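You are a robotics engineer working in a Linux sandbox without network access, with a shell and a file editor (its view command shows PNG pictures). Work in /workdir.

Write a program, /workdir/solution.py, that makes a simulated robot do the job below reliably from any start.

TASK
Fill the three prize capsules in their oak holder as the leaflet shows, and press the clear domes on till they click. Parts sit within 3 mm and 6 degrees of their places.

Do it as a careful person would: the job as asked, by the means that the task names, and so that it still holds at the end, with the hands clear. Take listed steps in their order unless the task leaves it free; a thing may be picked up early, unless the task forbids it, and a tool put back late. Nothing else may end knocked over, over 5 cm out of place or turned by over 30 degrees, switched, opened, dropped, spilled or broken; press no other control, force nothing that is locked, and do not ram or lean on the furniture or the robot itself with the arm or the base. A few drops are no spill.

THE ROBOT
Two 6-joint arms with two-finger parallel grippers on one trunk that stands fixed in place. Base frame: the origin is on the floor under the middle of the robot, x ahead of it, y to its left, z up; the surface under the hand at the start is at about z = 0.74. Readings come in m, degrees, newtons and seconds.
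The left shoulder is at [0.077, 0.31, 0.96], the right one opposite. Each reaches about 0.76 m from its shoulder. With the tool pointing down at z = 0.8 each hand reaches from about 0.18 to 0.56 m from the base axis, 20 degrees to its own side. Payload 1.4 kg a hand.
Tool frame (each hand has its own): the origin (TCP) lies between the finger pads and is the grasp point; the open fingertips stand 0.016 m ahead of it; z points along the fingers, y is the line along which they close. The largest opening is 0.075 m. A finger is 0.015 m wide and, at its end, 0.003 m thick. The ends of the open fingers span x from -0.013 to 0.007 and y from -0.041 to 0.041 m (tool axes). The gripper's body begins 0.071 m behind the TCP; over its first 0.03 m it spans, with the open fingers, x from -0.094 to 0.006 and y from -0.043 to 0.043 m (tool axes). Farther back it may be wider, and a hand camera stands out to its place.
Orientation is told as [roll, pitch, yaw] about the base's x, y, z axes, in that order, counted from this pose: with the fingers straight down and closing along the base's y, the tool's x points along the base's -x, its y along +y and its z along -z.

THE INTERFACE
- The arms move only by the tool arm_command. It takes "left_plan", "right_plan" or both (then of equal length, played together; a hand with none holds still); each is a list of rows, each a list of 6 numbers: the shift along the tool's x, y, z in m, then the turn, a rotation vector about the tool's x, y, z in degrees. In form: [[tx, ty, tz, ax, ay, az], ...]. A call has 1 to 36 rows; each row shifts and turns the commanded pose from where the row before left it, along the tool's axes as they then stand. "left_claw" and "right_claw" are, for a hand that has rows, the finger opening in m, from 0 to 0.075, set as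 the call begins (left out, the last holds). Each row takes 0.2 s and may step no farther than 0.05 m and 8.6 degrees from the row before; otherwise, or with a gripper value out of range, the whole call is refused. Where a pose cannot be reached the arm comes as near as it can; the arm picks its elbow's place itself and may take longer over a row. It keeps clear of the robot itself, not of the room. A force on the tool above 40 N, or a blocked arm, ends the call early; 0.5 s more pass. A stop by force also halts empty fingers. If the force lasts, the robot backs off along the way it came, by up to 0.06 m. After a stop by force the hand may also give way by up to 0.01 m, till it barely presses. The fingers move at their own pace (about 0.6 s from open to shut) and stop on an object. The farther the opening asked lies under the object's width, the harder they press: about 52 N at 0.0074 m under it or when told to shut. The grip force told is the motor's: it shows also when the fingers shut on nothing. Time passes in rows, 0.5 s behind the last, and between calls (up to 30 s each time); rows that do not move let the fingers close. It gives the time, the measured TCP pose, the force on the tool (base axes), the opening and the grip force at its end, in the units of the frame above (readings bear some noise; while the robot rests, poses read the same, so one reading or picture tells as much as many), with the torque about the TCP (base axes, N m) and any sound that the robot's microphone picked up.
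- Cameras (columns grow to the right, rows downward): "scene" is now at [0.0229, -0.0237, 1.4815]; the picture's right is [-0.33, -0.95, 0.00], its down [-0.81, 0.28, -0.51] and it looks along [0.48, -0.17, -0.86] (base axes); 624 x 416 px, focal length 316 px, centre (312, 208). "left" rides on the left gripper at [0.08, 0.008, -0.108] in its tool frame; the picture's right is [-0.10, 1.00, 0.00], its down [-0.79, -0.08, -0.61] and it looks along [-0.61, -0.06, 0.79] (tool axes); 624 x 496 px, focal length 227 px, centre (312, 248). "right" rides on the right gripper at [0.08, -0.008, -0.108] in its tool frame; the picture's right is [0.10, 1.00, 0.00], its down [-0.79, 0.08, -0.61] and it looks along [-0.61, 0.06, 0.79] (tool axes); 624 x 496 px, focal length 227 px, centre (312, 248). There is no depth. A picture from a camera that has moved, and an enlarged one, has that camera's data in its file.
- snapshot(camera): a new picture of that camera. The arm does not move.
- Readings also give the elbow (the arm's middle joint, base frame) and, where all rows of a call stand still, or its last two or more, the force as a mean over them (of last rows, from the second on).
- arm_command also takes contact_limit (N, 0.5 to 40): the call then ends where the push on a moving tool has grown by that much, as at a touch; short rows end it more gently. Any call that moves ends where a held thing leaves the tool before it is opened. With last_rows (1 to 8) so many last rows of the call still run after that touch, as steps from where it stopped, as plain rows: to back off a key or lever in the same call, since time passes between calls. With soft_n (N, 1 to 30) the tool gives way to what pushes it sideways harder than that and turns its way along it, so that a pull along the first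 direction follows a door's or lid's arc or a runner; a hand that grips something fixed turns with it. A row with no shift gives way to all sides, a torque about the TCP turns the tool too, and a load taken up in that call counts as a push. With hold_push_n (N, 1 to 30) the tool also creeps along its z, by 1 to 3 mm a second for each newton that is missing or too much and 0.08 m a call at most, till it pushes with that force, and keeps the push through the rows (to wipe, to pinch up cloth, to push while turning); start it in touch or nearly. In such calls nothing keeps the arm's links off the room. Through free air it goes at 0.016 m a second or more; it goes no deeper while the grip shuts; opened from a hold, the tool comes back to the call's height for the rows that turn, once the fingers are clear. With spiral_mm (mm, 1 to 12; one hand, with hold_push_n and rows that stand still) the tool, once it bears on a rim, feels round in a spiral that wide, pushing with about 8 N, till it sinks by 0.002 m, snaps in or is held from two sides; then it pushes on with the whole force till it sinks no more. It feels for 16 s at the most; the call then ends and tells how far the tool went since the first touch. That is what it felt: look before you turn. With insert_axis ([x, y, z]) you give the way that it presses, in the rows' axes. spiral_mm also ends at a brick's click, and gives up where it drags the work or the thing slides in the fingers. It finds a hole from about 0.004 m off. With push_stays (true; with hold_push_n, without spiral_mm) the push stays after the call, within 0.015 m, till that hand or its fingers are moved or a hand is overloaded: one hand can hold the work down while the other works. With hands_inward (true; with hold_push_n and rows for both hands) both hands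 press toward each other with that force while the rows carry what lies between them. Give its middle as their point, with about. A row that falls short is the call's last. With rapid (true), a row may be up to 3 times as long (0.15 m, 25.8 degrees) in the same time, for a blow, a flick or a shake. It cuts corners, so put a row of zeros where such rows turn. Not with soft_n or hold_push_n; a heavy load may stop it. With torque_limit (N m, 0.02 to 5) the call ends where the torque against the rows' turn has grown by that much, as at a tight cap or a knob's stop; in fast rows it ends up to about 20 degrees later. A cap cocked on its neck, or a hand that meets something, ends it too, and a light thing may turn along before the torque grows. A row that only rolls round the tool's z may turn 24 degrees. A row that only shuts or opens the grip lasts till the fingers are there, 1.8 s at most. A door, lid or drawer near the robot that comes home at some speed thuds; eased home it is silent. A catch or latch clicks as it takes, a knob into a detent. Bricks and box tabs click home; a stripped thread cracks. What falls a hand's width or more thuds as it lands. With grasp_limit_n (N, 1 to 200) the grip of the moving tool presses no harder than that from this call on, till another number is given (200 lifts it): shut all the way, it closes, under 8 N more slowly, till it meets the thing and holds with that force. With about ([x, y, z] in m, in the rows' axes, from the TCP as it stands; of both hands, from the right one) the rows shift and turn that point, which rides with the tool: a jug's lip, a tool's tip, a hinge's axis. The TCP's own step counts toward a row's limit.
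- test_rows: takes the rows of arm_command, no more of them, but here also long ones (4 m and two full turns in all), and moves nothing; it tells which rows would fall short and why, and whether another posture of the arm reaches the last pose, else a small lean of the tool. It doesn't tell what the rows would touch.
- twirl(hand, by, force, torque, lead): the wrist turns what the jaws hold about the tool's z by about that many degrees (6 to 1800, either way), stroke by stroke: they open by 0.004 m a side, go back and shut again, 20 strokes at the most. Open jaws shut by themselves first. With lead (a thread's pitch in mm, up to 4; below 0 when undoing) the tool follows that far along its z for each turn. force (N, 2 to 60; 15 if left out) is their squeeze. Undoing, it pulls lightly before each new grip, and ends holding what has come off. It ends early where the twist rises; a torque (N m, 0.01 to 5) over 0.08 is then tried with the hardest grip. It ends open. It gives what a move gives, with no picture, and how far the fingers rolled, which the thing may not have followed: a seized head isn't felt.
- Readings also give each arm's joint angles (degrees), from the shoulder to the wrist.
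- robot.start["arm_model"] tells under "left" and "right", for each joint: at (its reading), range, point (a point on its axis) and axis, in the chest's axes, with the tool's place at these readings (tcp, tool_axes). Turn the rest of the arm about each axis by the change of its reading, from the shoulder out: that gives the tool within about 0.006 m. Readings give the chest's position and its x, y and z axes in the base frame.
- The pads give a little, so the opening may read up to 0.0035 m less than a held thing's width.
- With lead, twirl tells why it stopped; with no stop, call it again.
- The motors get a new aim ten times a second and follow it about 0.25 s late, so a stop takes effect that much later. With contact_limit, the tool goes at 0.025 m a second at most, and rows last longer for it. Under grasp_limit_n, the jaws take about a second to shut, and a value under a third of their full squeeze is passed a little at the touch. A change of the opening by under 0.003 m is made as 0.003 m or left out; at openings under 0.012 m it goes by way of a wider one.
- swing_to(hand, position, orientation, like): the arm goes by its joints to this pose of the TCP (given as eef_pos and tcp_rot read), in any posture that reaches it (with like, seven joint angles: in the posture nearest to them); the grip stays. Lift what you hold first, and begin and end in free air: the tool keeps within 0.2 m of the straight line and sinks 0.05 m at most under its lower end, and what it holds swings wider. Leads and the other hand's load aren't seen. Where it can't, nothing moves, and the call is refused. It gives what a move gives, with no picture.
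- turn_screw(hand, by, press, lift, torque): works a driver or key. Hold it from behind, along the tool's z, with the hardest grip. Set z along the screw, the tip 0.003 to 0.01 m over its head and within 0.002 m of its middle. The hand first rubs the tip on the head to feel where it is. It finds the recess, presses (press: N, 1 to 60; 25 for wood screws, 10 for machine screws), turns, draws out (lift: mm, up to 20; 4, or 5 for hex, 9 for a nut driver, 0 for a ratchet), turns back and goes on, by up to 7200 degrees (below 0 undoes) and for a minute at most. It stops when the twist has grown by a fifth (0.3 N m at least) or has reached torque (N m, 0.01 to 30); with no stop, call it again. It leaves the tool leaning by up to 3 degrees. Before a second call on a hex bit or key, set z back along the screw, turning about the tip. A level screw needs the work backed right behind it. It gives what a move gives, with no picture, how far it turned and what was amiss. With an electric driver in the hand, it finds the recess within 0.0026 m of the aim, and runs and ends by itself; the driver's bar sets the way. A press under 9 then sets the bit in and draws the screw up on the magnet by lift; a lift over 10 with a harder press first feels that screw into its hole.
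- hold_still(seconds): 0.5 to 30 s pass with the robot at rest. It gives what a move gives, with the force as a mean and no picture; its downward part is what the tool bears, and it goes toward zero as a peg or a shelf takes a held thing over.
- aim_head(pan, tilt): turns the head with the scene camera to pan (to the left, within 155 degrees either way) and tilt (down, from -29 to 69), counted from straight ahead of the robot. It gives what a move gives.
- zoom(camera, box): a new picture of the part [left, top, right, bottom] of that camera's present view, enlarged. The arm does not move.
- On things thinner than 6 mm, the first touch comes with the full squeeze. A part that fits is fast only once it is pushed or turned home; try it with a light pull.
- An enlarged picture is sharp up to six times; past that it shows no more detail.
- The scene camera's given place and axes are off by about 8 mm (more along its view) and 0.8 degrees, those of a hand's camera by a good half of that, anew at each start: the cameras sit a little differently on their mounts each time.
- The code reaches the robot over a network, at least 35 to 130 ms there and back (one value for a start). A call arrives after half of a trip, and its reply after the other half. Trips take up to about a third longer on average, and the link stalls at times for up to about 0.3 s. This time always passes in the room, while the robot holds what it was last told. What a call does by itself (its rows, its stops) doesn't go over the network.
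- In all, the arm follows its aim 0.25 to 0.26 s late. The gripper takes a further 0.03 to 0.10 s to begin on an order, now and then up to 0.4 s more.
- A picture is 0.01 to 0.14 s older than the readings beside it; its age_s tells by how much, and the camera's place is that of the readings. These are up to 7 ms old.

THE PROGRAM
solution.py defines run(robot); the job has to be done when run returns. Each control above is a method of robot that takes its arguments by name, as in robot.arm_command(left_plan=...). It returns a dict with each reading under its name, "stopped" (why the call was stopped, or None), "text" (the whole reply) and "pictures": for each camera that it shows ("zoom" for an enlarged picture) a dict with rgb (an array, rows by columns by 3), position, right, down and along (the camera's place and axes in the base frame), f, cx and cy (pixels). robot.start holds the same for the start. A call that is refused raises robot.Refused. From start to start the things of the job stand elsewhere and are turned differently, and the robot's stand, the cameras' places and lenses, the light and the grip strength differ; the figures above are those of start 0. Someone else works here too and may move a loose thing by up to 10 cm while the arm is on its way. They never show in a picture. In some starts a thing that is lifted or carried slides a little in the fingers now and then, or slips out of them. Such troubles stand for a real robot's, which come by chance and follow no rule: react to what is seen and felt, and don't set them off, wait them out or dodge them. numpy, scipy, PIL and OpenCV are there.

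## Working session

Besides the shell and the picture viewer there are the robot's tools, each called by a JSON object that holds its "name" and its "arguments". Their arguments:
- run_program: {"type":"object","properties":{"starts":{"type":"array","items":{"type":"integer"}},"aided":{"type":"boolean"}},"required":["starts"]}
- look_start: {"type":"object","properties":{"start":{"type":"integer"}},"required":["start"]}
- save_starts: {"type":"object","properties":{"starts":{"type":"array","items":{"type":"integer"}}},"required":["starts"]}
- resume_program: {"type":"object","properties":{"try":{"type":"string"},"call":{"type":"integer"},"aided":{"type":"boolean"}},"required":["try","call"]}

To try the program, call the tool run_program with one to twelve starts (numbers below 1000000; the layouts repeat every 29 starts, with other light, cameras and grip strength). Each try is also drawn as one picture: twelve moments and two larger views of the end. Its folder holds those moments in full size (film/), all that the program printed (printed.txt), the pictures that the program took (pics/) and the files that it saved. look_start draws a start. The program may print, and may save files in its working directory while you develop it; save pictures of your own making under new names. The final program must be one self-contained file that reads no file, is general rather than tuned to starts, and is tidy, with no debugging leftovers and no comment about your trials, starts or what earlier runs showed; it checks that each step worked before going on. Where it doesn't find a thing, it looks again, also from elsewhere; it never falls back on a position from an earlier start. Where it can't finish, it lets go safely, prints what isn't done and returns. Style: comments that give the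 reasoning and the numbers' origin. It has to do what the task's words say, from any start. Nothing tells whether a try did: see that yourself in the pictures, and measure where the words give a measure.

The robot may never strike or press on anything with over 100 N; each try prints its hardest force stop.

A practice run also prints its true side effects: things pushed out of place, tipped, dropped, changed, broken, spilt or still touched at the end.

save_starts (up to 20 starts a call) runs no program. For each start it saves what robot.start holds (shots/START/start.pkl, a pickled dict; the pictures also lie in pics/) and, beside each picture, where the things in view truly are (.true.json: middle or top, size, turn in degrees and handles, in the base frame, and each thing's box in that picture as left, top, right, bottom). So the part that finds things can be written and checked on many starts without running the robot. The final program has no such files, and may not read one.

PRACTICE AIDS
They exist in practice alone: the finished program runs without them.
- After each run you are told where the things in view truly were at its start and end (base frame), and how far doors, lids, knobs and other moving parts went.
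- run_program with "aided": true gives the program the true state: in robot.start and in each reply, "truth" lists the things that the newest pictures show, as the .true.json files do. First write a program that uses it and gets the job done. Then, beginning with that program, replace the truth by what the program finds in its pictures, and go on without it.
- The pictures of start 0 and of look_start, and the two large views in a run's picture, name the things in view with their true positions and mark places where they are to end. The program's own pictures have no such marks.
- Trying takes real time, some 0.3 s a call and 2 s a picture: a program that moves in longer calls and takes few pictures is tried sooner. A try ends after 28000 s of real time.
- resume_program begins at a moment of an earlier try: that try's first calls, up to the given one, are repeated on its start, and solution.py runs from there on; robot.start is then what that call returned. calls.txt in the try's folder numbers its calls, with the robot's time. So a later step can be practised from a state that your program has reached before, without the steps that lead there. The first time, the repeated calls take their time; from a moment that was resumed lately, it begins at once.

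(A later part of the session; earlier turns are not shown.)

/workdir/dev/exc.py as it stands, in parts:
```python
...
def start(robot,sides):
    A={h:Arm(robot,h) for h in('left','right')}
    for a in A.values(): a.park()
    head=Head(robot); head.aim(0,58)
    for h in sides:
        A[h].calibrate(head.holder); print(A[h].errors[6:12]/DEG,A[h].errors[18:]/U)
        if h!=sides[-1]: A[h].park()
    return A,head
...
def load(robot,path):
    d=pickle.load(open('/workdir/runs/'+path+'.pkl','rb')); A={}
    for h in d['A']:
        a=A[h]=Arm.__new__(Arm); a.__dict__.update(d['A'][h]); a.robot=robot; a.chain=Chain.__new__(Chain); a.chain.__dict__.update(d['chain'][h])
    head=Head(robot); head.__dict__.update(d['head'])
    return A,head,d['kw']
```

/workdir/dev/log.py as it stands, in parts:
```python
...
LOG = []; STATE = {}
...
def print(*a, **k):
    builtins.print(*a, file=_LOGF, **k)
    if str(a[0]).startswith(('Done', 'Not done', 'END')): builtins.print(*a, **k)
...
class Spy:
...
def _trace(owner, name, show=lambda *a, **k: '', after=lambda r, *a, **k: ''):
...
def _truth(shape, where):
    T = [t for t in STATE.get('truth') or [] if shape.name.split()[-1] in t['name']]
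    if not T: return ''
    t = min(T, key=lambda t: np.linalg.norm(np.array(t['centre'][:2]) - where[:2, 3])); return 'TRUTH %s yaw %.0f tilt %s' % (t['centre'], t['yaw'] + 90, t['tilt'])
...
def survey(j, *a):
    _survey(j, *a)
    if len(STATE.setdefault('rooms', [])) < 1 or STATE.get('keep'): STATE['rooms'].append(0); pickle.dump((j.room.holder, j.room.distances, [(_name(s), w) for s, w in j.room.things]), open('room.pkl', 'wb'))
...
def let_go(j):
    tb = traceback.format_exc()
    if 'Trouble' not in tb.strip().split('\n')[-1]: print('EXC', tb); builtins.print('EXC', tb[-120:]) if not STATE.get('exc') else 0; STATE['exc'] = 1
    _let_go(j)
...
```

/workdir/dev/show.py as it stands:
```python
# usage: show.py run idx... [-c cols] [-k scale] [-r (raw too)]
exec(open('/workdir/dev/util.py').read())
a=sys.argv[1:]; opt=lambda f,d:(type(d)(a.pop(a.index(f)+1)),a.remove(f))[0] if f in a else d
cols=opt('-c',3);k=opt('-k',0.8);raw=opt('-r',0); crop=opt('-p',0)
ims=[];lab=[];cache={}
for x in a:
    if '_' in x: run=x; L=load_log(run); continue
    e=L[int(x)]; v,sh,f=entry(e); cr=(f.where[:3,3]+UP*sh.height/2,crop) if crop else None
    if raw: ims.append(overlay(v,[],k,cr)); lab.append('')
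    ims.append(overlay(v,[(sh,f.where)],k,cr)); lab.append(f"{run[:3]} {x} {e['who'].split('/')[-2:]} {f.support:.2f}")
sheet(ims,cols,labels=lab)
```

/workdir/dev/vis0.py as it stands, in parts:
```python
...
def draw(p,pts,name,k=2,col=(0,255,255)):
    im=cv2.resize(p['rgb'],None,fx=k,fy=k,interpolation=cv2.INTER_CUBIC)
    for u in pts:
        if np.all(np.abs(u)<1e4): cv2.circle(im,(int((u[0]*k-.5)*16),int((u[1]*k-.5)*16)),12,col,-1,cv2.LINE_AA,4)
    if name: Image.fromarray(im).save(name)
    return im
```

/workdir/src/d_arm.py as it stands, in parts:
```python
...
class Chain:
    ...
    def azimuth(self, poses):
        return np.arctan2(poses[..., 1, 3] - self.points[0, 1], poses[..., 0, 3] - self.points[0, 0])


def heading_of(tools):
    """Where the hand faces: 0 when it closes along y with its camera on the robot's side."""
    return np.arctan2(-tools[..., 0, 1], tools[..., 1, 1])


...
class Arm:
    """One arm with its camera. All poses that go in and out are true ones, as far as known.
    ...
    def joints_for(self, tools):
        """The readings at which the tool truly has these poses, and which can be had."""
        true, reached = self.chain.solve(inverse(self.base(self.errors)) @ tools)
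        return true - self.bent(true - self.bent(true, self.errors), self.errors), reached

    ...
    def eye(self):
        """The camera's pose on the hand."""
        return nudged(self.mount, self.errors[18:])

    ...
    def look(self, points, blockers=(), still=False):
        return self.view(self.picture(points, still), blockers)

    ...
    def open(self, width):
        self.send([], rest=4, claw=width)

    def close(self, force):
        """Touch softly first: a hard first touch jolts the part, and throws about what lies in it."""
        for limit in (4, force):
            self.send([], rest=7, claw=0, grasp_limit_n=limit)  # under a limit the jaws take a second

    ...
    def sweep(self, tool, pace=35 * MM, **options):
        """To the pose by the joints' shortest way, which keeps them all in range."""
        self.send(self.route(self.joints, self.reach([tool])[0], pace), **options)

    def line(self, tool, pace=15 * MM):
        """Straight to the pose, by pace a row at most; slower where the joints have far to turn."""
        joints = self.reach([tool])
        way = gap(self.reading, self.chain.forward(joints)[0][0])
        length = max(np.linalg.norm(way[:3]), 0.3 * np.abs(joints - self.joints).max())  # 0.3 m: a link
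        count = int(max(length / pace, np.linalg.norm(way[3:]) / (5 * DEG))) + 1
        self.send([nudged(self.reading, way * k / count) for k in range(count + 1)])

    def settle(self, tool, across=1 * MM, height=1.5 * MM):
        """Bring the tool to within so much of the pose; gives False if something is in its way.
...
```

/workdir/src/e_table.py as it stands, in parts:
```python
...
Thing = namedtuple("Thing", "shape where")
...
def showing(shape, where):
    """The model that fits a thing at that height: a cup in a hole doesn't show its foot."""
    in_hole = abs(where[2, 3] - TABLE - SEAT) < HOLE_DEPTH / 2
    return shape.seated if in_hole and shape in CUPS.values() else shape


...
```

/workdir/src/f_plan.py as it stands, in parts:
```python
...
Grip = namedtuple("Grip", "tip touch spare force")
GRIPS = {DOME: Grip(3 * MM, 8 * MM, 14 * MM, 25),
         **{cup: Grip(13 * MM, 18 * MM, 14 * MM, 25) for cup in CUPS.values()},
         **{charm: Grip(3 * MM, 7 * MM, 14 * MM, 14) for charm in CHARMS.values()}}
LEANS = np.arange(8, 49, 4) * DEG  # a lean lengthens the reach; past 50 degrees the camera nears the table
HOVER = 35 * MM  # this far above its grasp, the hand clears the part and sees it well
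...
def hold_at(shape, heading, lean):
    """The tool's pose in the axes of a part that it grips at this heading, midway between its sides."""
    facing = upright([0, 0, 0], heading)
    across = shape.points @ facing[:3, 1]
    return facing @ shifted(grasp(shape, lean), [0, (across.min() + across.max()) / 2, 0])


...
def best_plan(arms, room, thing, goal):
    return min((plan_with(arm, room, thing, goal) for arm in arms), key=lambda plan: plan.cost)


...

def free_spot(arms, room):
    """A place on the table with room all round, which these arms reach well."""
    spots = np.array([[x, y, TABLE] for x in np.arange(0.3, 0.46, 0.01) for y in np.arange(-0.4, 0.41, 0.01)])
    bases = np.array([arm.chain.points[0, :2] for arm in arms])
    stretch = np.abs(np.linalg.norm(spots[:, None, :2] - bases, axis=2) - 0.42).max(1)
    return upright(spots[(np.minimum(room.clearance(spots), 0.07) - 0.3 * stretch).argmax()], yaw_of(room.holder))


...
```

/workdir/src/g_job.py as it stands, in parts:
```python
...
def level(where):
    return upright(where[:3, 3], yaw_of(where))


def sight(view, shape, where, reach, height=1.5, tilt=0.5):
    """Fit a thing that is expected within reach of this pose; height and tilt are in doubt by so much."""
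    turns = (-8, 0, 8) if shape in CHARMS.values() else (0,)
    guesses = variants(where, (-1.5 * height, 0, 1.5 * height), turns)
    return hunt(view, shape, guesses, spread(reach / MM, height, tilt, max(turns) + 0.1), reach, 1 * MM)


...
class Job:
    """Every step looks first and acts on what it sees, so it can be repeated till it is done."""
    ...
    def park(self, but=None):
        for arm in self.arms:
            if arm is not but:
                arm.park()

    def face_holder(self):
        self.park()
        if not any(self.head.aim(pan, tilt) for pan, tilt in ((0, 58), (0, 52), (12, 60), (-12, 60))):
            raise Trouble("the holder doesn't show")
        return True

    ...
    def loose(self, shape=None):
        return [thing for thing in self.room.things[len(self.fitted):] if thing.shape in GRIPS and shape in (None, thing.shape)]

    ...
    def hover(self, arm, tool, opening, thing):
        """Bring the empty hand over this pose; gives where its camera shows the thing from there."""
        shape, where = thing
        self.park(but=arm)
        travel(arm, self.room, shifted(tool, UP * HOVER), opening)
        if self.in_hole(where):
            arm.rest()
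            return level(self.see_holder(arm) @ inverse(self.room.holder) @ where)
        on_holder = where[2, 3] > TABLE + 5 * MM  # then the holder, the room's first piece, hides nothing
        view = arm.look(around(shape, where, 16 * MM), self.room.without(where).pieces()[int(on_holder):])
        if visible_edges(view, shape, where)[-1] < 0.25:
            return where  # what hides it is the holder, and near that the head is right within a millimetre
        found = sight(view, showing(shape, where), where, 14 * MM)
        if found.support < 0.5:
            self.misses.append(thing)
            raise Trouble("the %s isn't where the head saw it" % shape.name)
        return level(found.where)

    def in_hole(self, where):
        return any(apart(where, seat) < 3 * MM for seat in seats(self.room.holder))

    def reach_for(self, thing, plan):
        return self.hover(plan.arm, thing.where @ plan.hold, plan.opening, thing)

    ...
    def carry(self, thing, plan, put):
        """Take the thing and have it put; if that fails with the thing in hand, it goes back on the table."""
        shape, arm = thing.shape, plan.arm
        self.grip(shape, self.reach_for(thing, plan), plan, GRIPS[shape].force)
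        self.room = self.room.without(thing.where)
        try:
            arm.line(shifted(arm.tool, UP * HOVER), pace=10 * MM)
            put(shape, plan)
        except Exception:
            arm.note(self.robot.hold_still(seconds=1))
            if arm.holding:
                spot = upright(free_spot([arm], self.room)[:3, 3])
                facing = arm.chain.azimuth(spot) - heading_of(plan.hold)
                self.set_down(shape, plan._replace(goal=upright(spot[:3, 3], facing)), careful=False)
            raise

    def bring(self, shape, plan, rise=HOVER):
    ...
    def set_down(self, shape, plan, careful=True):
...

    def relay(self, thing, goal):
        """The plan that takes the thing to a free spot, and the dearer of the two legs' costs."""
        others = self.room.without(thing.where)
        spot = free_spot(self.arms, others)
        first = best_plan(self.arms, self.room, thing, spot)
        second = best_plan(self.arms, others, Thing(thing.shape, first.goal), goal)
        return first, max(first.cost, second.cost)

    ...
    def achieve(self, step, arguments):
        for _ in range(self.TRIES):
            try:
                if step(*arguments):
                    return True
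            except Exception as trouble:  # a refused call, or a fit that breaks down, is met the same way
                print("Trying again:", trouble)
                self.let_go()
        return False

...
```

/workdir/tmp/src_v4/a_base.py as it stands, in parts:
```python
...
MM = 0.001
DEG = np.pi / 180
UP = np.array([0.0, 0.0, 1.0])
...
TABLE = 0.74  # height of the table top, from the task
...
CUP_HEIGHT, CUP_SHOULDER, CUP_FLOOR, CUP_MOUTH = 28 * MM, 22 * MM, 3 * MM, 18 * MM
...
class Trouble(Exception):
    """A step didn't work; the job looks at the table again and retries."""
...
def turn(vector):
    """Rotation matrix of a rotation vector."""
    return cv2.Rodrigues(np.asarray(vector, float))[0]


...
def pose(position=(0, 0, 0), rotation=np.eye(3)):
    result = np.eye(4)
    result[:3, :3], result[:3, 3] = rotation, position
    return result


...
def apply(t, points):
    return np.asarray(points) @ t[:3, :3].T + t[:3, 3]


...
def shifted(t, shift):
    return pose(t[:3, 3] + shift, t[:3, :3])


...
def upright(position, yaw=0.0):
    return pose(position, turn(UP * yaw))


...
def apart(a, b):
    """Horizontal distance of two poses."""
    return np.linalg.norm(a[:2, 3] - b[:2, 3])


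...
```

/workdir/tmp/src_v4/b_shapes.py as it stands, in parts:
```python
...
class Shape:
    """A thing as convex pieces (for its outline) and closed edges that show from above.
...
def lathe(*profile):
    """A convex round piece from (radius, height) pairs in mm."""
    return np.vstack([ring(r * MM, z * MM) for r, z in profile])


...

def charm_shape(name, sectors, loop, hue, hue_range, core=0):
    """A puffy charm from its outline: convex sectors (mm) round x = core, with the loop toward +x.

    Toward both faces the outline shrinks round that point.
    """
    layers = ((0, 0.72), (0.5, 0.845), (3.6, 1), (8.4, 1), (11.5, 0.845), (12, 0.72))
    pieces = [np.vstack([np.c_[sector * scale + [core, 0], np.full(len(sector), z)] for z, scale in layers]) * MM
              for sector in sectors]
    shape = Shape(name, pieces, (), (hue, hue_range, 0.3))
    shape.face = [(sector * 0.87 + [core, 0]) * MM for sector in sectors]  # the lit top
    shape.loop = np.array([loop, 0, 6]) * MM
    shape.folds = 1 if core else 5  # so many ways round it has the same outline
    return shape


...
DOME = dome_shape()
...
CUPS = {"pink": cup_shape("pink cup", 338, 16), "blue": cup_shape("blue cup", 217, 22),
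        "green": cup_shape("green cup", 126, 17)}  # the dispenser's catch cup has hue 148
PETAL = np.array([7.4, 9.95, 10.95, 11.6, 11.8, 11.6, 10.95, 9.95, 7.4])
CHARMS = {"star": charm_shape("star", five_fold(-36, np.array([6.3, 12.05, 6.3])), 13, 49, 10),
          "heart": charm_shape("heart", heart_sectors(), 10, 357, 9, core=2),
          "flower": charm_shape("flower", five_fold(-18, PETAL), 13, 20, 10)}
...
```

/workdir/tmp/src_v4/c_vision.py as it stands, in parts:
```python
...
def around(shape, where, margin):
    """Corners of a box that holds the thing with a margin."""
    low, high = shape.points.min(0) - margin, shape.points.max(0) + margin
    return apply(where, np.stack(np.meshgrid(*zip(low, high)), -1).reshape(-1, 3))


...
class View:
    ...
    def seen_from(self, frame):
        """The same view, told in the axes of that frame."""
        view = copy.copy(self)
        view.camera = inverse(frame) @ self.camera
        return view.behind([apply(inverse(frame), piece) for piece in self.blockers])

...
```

```bash
cd /workdir && python3 - <<'E'
def sub(p, *pairs):
    s=open(p).read()
    for a,b in pairs:
        assert s.count(a)==1,(p,a,s.count(a)); s=s.replace(a,b)
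    open(p,'w').write(s)
sub('src/b_shapes.py',
('''def charm_shape(name''','''def upturned_shape(shape, *creases):
    """A cup or dome that has fallen on its head; the creases are (radius, height) pairs in mm."""
    upturned = Shape("upturned " + shape.name, [apply(FLIP, piece) for piece in shape.pieces],
                     [lathe(crease) for crease in creases], shape.colour, clear=shape.clear)
    upturned.upright = shape
    return upturned


def charm_shape(name'''),
('''PETAL = np''','''FLIP = pose(UP * CUP_HEIGHT, np.diag([1.0, -1.0, -1.0]))  # turns a cup over in its place, or a dome, which is as high
UPTURNED = {DOME: upturned_shape(DOME, (22, 28), (20, 28)),
            **{cup: upturned_shape(cup, (17.5, 28), (18, 15.1), (22, 15.1)) for cup in CUPS.values()}}
PETAL = np'''))
sub('src/f_plan.py',
('''         **{charm: Grip(3 * MM, 7 * MM, 14 * MM, 14) for charm in CHARMS.values()}}''',
'''         **{charm: Grip(3 * MM, 7 * MM, 14 * MM, 14) for charm in CHARMS.values()},
         UPTURNED[DOME]: Grip(16 * MM, 22 * MM, 14 * MM, 25),
         **{UPTURNED[cup]: Grip(5 * MM, 10 * MM, 14 * MM, 25) for cup in CUPS.values()}}'''),
('''def free_spot(arms, room):''','''def meeting_poses(giver, given, taker, shape):
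    """The part's pose in the air at which the taker gets it most easily, and the taker's hold.

    given is the giver's hold. The hands come from opposite ends, with their fingers crosswise.
    """
    draws = np.random.default_rng(0).uniform([0.3, -0.1, TABLE + 0.17, -1, -1, -1], [0.45, 0.1, TABLE + 0.22, 1, 1, 1], (1500, 6))
    level_axis = turn([np.sign(taker.chain.points[0, 1]) * -90 * DEG, 0, 0])  # the part's top faces the taker
    places = np.array([pose(draw[:3], turn(draw[3:] * [0.5, 0, 0.7]) @ level_axis @ turn(UP * draw[4] * np.pi)) for draw in draws])
    holds = [hold_at(shape, heading_of(given) + side * 90 * DEG, 20 * DEG) for side in (1, -1)]
    ease = np.minimum(giver.ease(places @ given), [np.minimum(*(taker.ease(places @ shifted(hold, UP * back)) for back in (0, 2 * HOVER)))
                                                   for hold in holds])
    side, best = np.unravel_index(ease.argmax(), ease.shape)
    return places[best], holds[side]


def free_spot(arms, room):'''))
sub('src/g_job.py',
('''        found = sight(view, showing(shape, where), where, 14 * MM)
        if found.support < 0.5:
''','''        found = sight(view, showing(shape, where), where, 14 * MM)
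        if shape in UPTURNED:  # the head can't tell which way up it is
            other = sight(view, UPTURNED[shape], where, 14 * MM)
            if other.support > max(found.support + 0.1, 0.5):
                fallen = Thing(UPTURNED[shape], level(other.where))
                self.carry(fallen, best_plan(self.arms, self.room, fallen, fallen.where), self.hand_over)
                raise Trouble("the %s had to be turned over" % shape.name)
        if found.support < 0.5:
'''),
('''            if arm.holding:
                spot = upright(free_spot([arm], self.room)[:3, 3])
                facing = arm.chain.azimuth(spot) - heading_of(plan.hold)
                self.set_down(shape, plan._replace(goal=upright(spot[:3, 3], facing)), careful=False)
            raise
''','''            if arm.holding:
                self.put_back(shape, plan)
            raise
'''),
('''    def relay(self''','''    def put_back(self, shape, plan):
        spot = free_spot([plan.arm], self.room)
        facing = plan.arm.chain.azimuth(spot) - heading_of(plan.hold)
        self.set_down(shape, plan._replace(goal=upright(spot[:3, 3], facing)), careful=False)

    def hand_over(self, upturned, plan):
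        """One wrist can't turn a part over at the table, so the other hand takes it by its other end."""
        giver, taker, shape = plan.arm, self.arms[plan.arm is self.arms[0]], upturned.upright
        where, hold = meeting_poses(giver, FLIP @ plan.hold, taker, shape)
        giver.sweep(where @ FLIP @ plan.hold, pace=25 * MM)
        taker.sweep(where @ shifted(hold, UP * 2 * HOVER), claw=plan.opening)
        taker.line(where @ shifted(hold, UP * HOVER))
        view = taker.look(around(shape, where, 25 * MM)).seen_from(where)
        found = sight(view, shape, np.eye(4), 20 * MM, height=6, tilt=2)  # both arms are far from where they were calibrated
        steps = [where @ level(found.where) @ shifted(hold, UP * rise * MM) for rise in (30, 20, 10, 0)]
        if found.support > 0.4 and all(taker.settle(tool, 2 * MM, 2 * MM) for tool in steps):
            taker.close(GRIPS[shape].force)
        empty, end = (giver, -1) if taker.holding else (taker, 1)
        empty.open(plan.opening)
        empty.line(shifted(empty.tool, where[:3, 2] * end * 2 * HOVER))
        empty.park()
        if not taker.holding:
            raise Trouble("the %s hand doesn't get hold of the %s" % (taker.side, shape.name))
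        self.put_back(shape, plan._replace(arm=taker, hold=hold))

    def relay(self'''),
('''        for _ in range(self.TRIES):
            try:''','''        for arm in self.arms:
            arm.blocked = []
        for _ in range(self.TRIES):
            try:'''))
E
export OMP_NUM_THREADS=1 OPENBLAS_NUM_THREADS=1; cat > dev/t82.py <<'E'
exec(open('/workdir/dev/util.py').read())
class R: start=pickle.load(open(sorted(glob.glob('/workdir/shots/*/start.pkl'))[0],'rb'))
A=[Arm(R,s) for s in ('left','right')]
for g,t in (A,A[::-1]):
  for lean in (8,20,36,48):
    t0=time.time(); sh=CUPS['pink']; given=FLIP@hold_at(UPTURNED[sh],0.7,lean*DEG)
    w,h=meeting_poses(g,given,t,sh)
    print(g.side,lean,w[:3,3],w[:3,2],'ease',g.ease((w@given)[None])/DEG,t.ease((w@h)[None])/DEG,np.degrees(g.joints_for((w@given)[None])[0][0]).round(),np.degrees(t.joints_for((w@h)[None])[0][0]).round(),'cross',round((given[:3,1]@h[:3,1]),2),round(time.time()-t0,1))
E
python3 dev/t82.py
```

```text
left 8 [ 0.31 -0.04  0.95] [ 0.18 -0.98 -0.13] ease [6.31] [4.49] [ 38.  18. 148. -76.  52.  29.] [ 12.  29. 152. -82.  19. 112.] cross -0.0 0.4
left 20 [0.42 0.09 0.92] [-0.18 -0.98  0.11] ease [11.43] [13.98] [  7.  42. 101.  41.  13.  78.] [ 33.  37. 131. -74.  63.  79.] cross 0.0 0.4
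left 36 [0.43 0.07 0.94] [-0.1  -0.97  0.21] ease [15.59] [16.95] [  9.  31. 109.  22.  25. 102.] [ 28.  29. 127. -55.  55.  72.] cross 0.0 0.4
left 48 [0.43 0.07 0.94] [-0.1  -0.97  0.21] ease [16.75] [16.95] [ 11.  26. 106.  32.  37. 101.] [ 28.  29. 127. -55.  55.  72.] cross 0.0 0.4
right 8 [0.39 0.09 0.94] [ 0.07  1.   -0.02] ease [13.21] [15.98] [ 33.  40. 121. -75.  44.  63.] [  2.  23. 127.   3.  18.  87.] cross 0.0 0.4
right 20 [0.36 0.07 0.96] [0.19 0.98 0.04] ease [7.02] [20.7] [ 35.  36. 133. -81.  26. -91.] [  5.  28. 109.  54.  23.  75.] cross -0.0 0.4
right 36 [ 0.44 -0.    0.95] [-0.17  0.97  0.2 ] ease [15.42] [14.25] [ 18.  47.  76.  58.  24. 103.] [ 19.  21. 132. -43.  51.  86.] cross -0.0 0.4
right 48 [ 0.32 -0.06  0.94] [-0.08  0.96  0.28] ease [12.52] [9.21] [ 15.  34. 101.  75.  29.  91.] [ 31.  17. 143. -55.  20. -68.] cross 0.0 0.4
```

```bash
cd /workdir && python3 - <<'E'
p='src/f_plan.py'; s=open(p).read()
old=s[s.index("    draws = np.random.default_rng(0).uniform([0.3, -0.1, TABLE"):s.index("def free_spot")]
new='''    draws = np.random.default_rng(0).uniform(-1, 1, (5000, 6)) * [0.07, 0.1, 0.02, 40 * DEG, np.pi, 40 * DEG]
    lying = turn([np.sign(taker.chain.points[0, 1]) * -90 * DEG, 0, 0])  # with its top toward the taker
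    places = np.array([pose(draw[:3] + [0.38, 0, TABLE + 0.2], turn(draw[3:] * [1, 0, 1]) @ lying @ turn(UP * draw[4]))
                       for draw in draws])
    places = places[np.argsort(-giver.ease(places @ given))[:400]]
    holds = [hold_at(shape, heading_of(given) + side * 90 * DEG, lean * DEG) for side in (1, -1) for lean in (16, 28, 40)]
    ease = np.minimum(giver.ease(places @ given), [taker.ease(places @ hold) for hold in holds])
    hold, place = np.unravel_index(ease.argmax(), ease.shape)
    return places[place], holds[hold]


'''
open(p,'w').write(s.replace(old,new))
E
export OMP_NUM_THREADS=1 OPENBLAS_NUM_THREADS=1; sed -i "s/t.ease((w@h)\[None\])\/DEG/t.ease(np.array([w@h,w@shifted(h,UP*.07)]))\/DEG,round(np.degrees(np.arccos(-h[2,2])))/" dev/t82.py; python3 dev/t82.py
```

```text
left 8 [ 0.44 -0.05  0.93] [ 0.21 -0.95 -0.23] ease [21.4] [ 24.29 -48.03] 40 [ 28.  33. 118. -46.  50.  69.] [ 7. 39. 94. 45. 26. 83.] cross -0.0 0.5
left 20 [ 0.44 -0.05  0.93] [ 0.21 -0.95 -0.23] ease [17.07] [ 24.29 -48.03] 40 [ 32.  31. 127. -57.  65.  72.] [ 7. 39. 94. 45. 26. 83.] cross -0.0 0.5
left 36 [0.45 0.1  0.95] [-0.03 -1.    0.07] ease [21.53] [23.17 19.5 ] 16 [ 6. 39. 84. 66. 31. 96.] [ 28.  37. 114. -50.  46.  95.] cross 0.0 0.5
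left 48 [0.45 0.06 0.96] [-0.18 -0.92  0.35] ease [25.45] [21.29 18.06] 16 [10. 36. 90. 47. 27. 92.] [ 27.  22. 118. -28.  57.  66.] cross 0.0 0.5
right 8 [0.45 0.08 0.95] [ 0.25  0.94 -0.24] ease [23.99] [19.82 14.43] 40 [ 32.  33. 113. -46.  53.  38.] [  3.  29. 119. -14.  22.  92.] cross 0.0 0.5
right 20 [0.45 0.08 0.95] [ 0.25  0.94 -0.24] ease [19.96] [19.82 14.43] 40 [ 34.  36. 121. -67.  63.  44.] [  3.  29. 119. -14.  22.  92.] cross 0.0 0.5
right 36 [0.43 0.07 0.92] [-0.04  0.99 -0.14] ease [17.42] [18.19 14.31] 40 [ 35.  29. 126. -46.  69.  94.] [  6.  38.  95.  58.  30. 100.] cross 0.0 0.5
right 48 [ 0.43 -0.09  0.92] [-0.27  0.92  0.27] ease [21.38] [17.19 11.59] 16 [ 8. 43. 82. 67. 33. 75.] [ 33.  28. 127. -48.  67.  78.] cross -0.0 0.5
```

```bash
cd /workdir && python3 - <<'E'
p='src/f_plan.py'; s=open(p).read()
s=s.replace('''    ease = np.minimum(giver.ease(places @ given), [taker.ease(places @ hold) for hold in holds])
''','''    ease = [[taker.ease(places @ shifted(hold, UP * back)) for hold in holds] for back in (0, 2 * HOVER)]
    ease = np.minimum(np.min(ease, 0), giver.ease(places @ given))
''')
open(p,'w').write(s)
E
cat > dev/ex19.py <<'E'

_trace(Job, 'hand_over', lambda j, s, p: s.name)
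def run(robot):
    robot = Spy(robot)
    robot.start['pictures'] = {s: robot.snapshot(camera=s)['pictures'][s] for s in ('left', 'right')}
    job = Job(robot); job.face_holder()
    def tilts(): return [(t['name'].split()[-1], t['centre'][:2], t['tilt']) for t in robot.snapshot(camera='scene')['truth'] if ('capsule' in t['name'] or 'charm' in t['name']) and t['tilt'] > 5]
    try:
        for arm in job.arms: job.achieve(job.calibrate, (arm,))
        builtins.print(tilts()); job.survey()
        for t0 in [t for t in job.loose() if t.shape in UPTURNED]:
            try:
                job.survey(); t = min(job.loose(t0.shape), key=lambda t: apart(t.where, t0.where))
                print('LOOK', t.shape.name, _truth(*t))
                job.reach_for(t, best_plan(job.arms, job.room, t, t.where))
            except Trouble as e: print('Trying again', e); builtins.print(e); job.let_go()
        job.park(); builtins.print(tilts())
    finally: pickle.dump(LOG, open('log.pkl', 'wb'))
E
dev/build.sh dev/log.py dev/ex19.py; wc -l runs/051_start1/calls.txt runs/051_start3/calls.txt; tail -n 1 runs/051_start1/calls.txt
```

```text
  653 runs/051_start1/calls.txt
  654 runs/051_start3/calls.txt
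 1307 total
653 1370.8 s snapshot
```

{"name": "resume_program", "arguments": {"try": "051_start1", "call": 653, "aided": true}}

```text
start 1: the program ran to its end; ended at 2018 s after 231 calls; force stops 0; side effects: none; picture: runs/055_start1/film.png
truly, at the start (base frame, m): capsule cup middle [0.278, 0.215, 0.754], turned 48.0 degrees; puffy star charm middle [0.59, 0.282, 0.746], turned 76.0 degrees; capsule cup middle [0.422, 0.224, 0.754], turned 36.0 degrees; puffy heart charm middle [0.385, -0.135, 0.746], turned 124.0 degrees; capsule cup middle [0.571, 0.404, 0.754], turned -153.0 degrees; puffy flower charm middle [0.473, 0.36, 0.746], turned 7.0 degrees; capsule dome middle [0.339, 0.066, 0.754], turned 111.0 degrees; capsule dome middle [0.563, -0.272, 0.754], turned -7.0 degrees; capsule dome middle [0.538, -0.083, 0.754], turned -39.0 degrees; dispenser tube middle [0.505, 0.445, 0.781], turned -90.0 degrees; gumball bead middle [0.425, 0.495, 0.764], turned -90.0 degrees; gumball bead middle [0.425, 0.545, 0.764], turned -90.0 degrees; bead rest middle [0.425, 0.545, 0.747], turned -90.0 degrees; dispenser lid middle [0.505, 0.52, 0.746], turned -90.0 degrees; puffy butterfly charm middle [0.551, 0.04, 0.746], turned -78.0 degrees; gumball bead middle [0.425, 0.595, 0.764], turned -90.0 degrees
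truly, at the end (base frame, m): capsule cup middle [0.37, -0.01, 0.754], turned 12.0 degrees; puffy star charm middle [0.258, 0.087, 0.75], turned -129.0 degrees; capsule cup middle [0.311, 0.171, 0.754], turned -11.0 degrees; puffy heart charm middle [0.363, -0.131, 0.746], turned -71.0 degrees; capsule cup middle [0.456, 0.365, 0.754], turned -29.0 degrees; puffy flower charm middle [0.267, -0.127, 0.746], turned -91.0 degrees; capsule dome middle [0.358, 0.069, 0.754], turned 111.0 degrees; capsule dome middle [0.453, 0.266, 0.754], turned 32.0 degrees; capsule dome middle [0.451, -0.165, 0.754], turned 140.0 degrees; gumball bead middle [0.425, 0.545, 0.764], turned -90.0 degrees; gumball bead middle [0.425, 0.495, 0.764], turned -90.0 degrees; gumball bead middle [0.425, 0.595, 0.764], turned -90.0 degrees; bead rest middle [0.425, 0.545, 0.747], turned -90.0 degrees; dispenser tube middle [0.505, 0.445, 0.781], turned -90.0 degrees; dispenser lid middle [0.505, 0.52, 0.746], turned -90.0 degrees; catch cup middle [0.505, 0.595, 0.749], turned -90.0 degrees
[('charm', [0.258, 0.087], 90), ('cup', [0.397, 0.117], 180), ('dome', [0.297, 0.005], 180), ('dome', [0.289, -0.038], 180)]
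the right hand doesn't get hold of the blue cup
the dome had to be turned over
the dome had to be turned over
[('charm', [0.258, 0.087], 90), ('cup', [0.456, 0.365], 180)]
```

```bash
cd /workdir && export OMP_NUM_THREADS=1 OPENBLAS_NUM_THREADS=1; sed -n '/LOOK/,$p' runs/055_start1/log.txt | grep -v "survey ->\|in_hand" | sed -E 's/\] [a-z_<>]+\/([a-z_<>]+\/[a-z_]+)/] \1/; s/ +/ /g; s/\(call ([0-9]+), t [0-9]+, cpu [0-9]+\)/#\1/' | cut -c1-125 | head -75
```

```text
LOOK pink cup TRUTH [0.37, -0.01, 0.754] yaw 102 tilt 0
 [13] hover/sight pink cup sup 0.89 vis 1.00 off [-0.8 -2.4 0.4 0.4 0.1 -0. ] at [377.6 -17.4 740.4] yaw -0.0
 [14] hover/sight upturned pink cup sup 0.55 vis 1.00 off [-2. -1. 2.9 -0.7 -0.6 -0. ] at [376.4 -16.1 742.9] yaw 0.0
LOOK blue cup TRUTH [0.397, 0.117, 0.754] yaw 55 tilt 180
 [15] hover/sight blue cup sup 0.41 vis 1.00 off [-0.9 -0.5 -3.9 0. -0.2 -0. ] at [399.7 109.2 736.1] yaw -0.0
 [16] hover/sight upturned blue cup sup 0.58 vis 1.00 off [ 3. 2.2 0.4 0.1 -0.4 0. ] at [403.6 111.9 740.4] yaw -0.0
carry upturned blue cup at [403.6 111.9 740.4] g left cost 1.1 lean 16 goal [403.6 111.9] yaw -0 #67
 [17] hover/sight upturned blue cup sup 0.55 vis 1.00 off [ 0.2 -1.5 0.2 0.1 -0.2 0. ] at [403.8 110.4 740.6] yaw 0.0
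 settle -> True n 0 miss [ 0.2 0.4 -0.7 -0.1 0. -0.3] F [-0.4, 0.1, 0.8]
 settle -> True n 1 miss [ 0.5 -0. -1.2 0. 0.2 -0.1] F [0.6, 0.9, 0.1]
 close -> width 42.9
hand_over upturned blue cup #79
 [18] hand_over/sight blue cup sup 0.77 vis 1.00 off [-1.1 0.7 -4.6 1.1 0.4 0. ] at [-1.1 0.7 -4.6] yaw 0.0
 settle -> False n 23 miss [ 5.7 21.2 8.9 -0.1 0.3 -0.2] F [-1.0, 0.4, 0.2]
 settle -> True n 0 miss [ 0.1 -1.9 -1.2 -0.2 -0.4 0.1] F [-0.1, 0.0, 0.0]
 settle -> True n 2 miss [-0.3 -0.4 -0.4 -0.1 0.3 0. ] F [0.3, -0.4, 0.1]
Trying again the right hand doesn't get hold of the blue cup
LOOK green cup TRUTH [0.311, 0.171, 0.754] yaw 79 tilt 0
 [22] hover/sight green cup sup 0.81 vis 1.00 off [-1.3 1.8 0.3 -0.1 0.1 -0. ] at [316.6 166.2 740.3] yaw -0.0
 [23] hover/sight upturned green cup sup 0.48 vis 1.00 off [-0.6 3.5 -0.2 -0.3 0.1 -0. ] at [317.3 167.8 739.8] yaw -0.0
LOOK dome TRUTH [0.297, 0.005, 0.754] yaw 33 tilt 180
 [24] hover/sight dome sup 0.39 vis 1.00 off [ 1.1 12.6 -0.1 -0.1 -0.2 -0. ] at [312.1 12.6 739.9] yaw -0.0
 [25] hover/sight upturned dome sup 0.64 vis 0.96 off [-6.3 -0.7 2. 0.4 -0.4 0. ] at [304.7 -0.7 742. ] yaw -0.0
carry upturned dome at [304.7 -0.7 742. ] g right cost 0.7 lean 20 goal [304.7 -0.7] yaw -0 #138
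 [26] hover/sight upturned dome sup 0.64 vis 0.96 off [ 0.2 -0.1 0.5 0.4 -0.5 0. ] at [304.9 -0.8 742.5] yaw -0.0
 settle -> True n 1 miss [-0.1 0.2 -1.3 -0.2 0.1 -0.1] F [0.8, -0.3, -0.2]
 settle -> True n 1 miss [ 0.6 -0.3 -0.7 0.1 0. -0.4] F [0.1, -1.0, 0.5]
 close -> width 43.2
hand_over upturned dome #148
 [27] hand_over/sight dome sup 0.62 vis 1.00 off [-3.7 -2.6 -2.3 0.6 2.2 -0. ] at [-3.7 -2.6 -2.3] yaw 0.0
 settle -> True n 2 miss [-1.2 -0.1 -2. 0.2 0.2 -0. ] F [0.6, 0.5, -0.4]
 settle -> True n 1 miss [-0.1 -1.6 0.9 0.2 0. -0.2] F [0.5, 0.8, 0.5]
 settle -> True n 1 miss [-0.7 -0.8 -1.2 0.1 -0.2 -0.2] F [0.6, 0.3, 0.4]
 settle -> True n 1 miss [ 0.7 -1.7 1.7 -0. 0.1 0.2] F [0.1, -0.3, -0.5]
 close -> width 43.2
 settle -> True n 0 miss [ 2.4 -1.6 0.4 0.1 -0.1 -0.2] F [-0.9, 0.8, 0.5]
 settle -> True n 1 miss [-0.9 -0.2 -0.6 -0.2 0. 0. ] F [-0.8, 0.2, 0.4]
Trying again the dome had to be turned over
LOOK dome TRUTH [0.358, 0.069, 0.754] yaw 201 tilt 0
 [31] hover/sight dome sup 0.60 vis 1.00 off [-0.7 0.2 1.6 0.4 -0. -0. ] at [364.3 63.2 741.6] yaw -0.0
 [32] hover/sight upturned dome sup 0.35 vis 1.00 off [-4.1 -9.4 -0.5 0. 0.6 0. ] at [360.9 53.6 739.5] yaw 0.0
LOOK dome TRUTH [0.291, -0.028, 0.754] yaw 174 tilt 180
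 [33] hover/sight dome sup 0.44 vis 1.00 off [ -1.3 -11.3 3.3 0.1 -0.3 -0. ] at [303.7 -45.3 743.3] yaw -0.0
 [34] hover/sight upturned dome sup 0.69 vis 1.00 off [-7.4 -1.8 2.4 -0.5 -0.2 0. ] at [297.6 -35.8 742.4] yaw 0.0
carry upturned dome at [297.6 -35.8 742.4] g left cost 0.5 lean 20 goal [297.6 -35.8] yaw 0 #188
 [35] hover/sight upturned dome sup 0.70 vis 1.00 off [ 0.1 -0.5 0.3 -0.5 -0.1 0. ] at [297.7 -36.2 742.7] yaw 0.0
 settle -> True n 1 miss [ 1. -0.2 0.4 0.2 0.1 0.3] F [0.0, 0.6, 0.7]
 settle -> True n 2 miss [ 0.3 -0.1 0.2 -0. -0.1 0.1] F [-0.4, 0.2, 0.5]
 close -> width 43.5
hand_over upturned dome #199
 [36] hand_over/sight dome sup 0.68 vis 1.00 off [ 1.6 -2.4 0.4 -1.4 0. 0. ] at [ 1.6 -2.4 0.4] yaw 0.0
 settle -> True n 1 miss [-0.8 0.4 1. 0.1 -0.2 -0. ] F [0.9, -0.2, 0.1]
 settle -> True n 1 miss [-0.2 1.3 -0.5 -0.1 0.2 -0.2] F [-0.9, -0.3, 0.4]
 settle -> True n 1 miss [ 0. 1.7 -0. -0.1 0.2 -0.2] F [-1.3, -0.5, 0.6]
 settle -> True n 4 miss [-0.1 -0.4 1. 0. -0.1 0.2] F [-0.1, -0.5, 0.0]
 close -> width 43.5
 settle -> True n 1 miss [-0.8 -0.4 -0.3 0.1 0.1 0.2] F [0.5, 0.4, 0.6]
 settle -> True n 1 miss [-0. 0.6 -0.9 0.2 -0.1 -0.1] F [0.0, -0.1, 1.2]
Trying again the dome had to be turned over
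```

View /workdir/runs/055_start1/film.png

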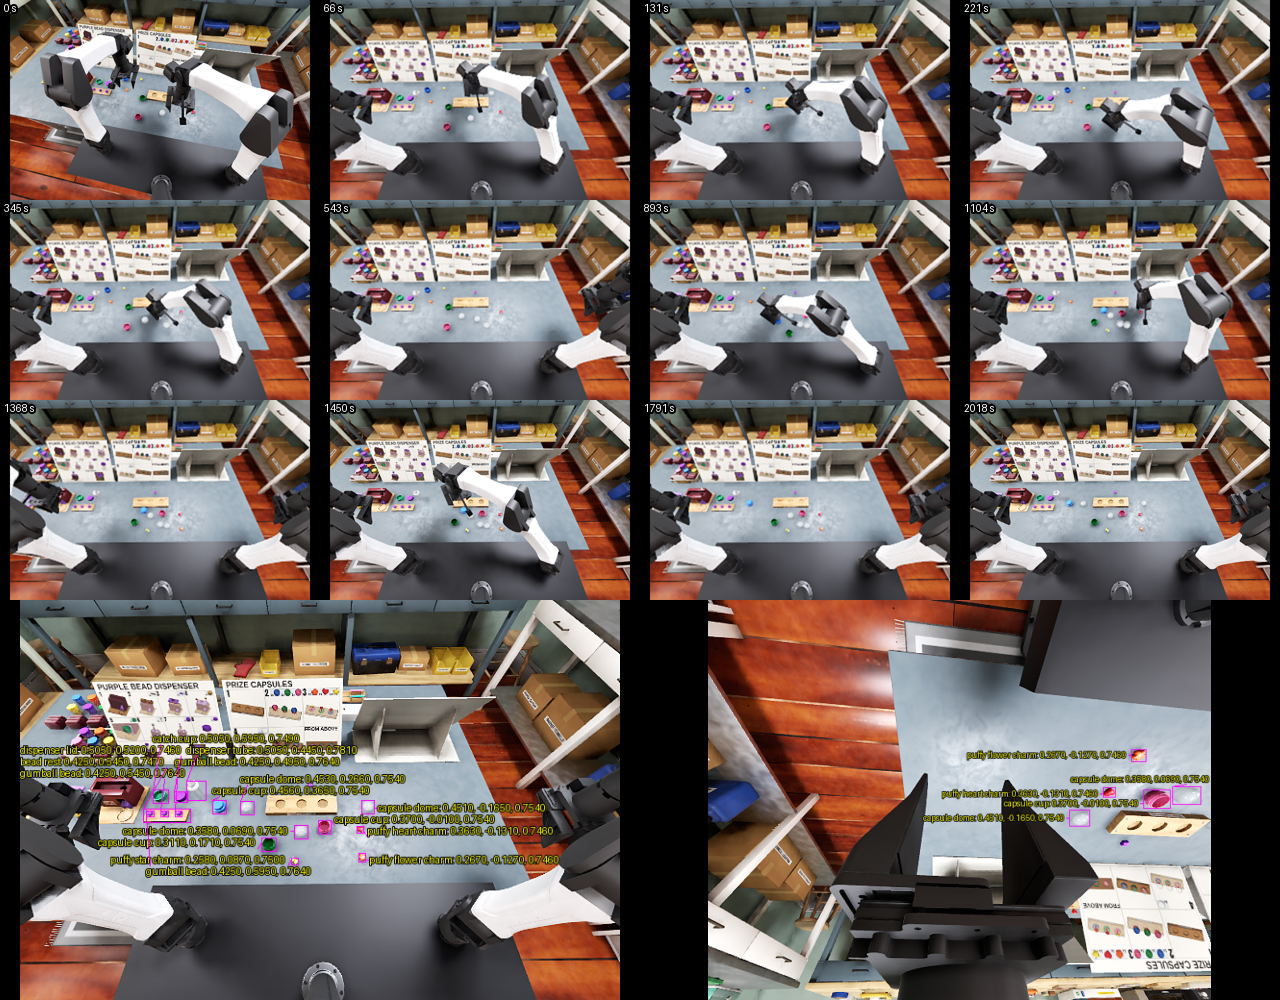

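```bash
cd /workdir && export OMP_NUM_THREADS=1 OPENBLAS_NUM_THREADS=1 && python3 dev/show.py 055_start1 16 18 25 27 -c 4 -k 0.62 -r 1 -p 300; grep -n "" runs/055_start1/calls.txt | sed -n '731,742p' | cut -c1-60 | paste -s
```

```text
731:731 1528.7 s arm_command	732:732 1530.7 s arm_command	733:733 1535.7 s arm_command	734:734 1543.3 s arm_command	735:735 1551.0 s arm_command	736:736 1556.0 s arm_command	737:737 1557.0 s hold_still	738:738 1557.1 s zoom	739:739 1565.2 s arm_command	740:740 1572.9 s arm_command	741:741 1580.7 s arm_command	742:742 1588.4 s arm_commandTraceback (most recent call last):
  File "/workdir/dev/show.py", line 8, in <module>
    e=L[int(x)]; v,sh,f=entry(e); cr=(f.where[:3,3]+UP*sh.height/2,crop) if crop else None
                        ~~~~~^^^
  File "<string>", line 64, in entry
  File "<string>", line 1
    upturned blue cup
             ^^^^
SyntaxError: invalid syntax
```

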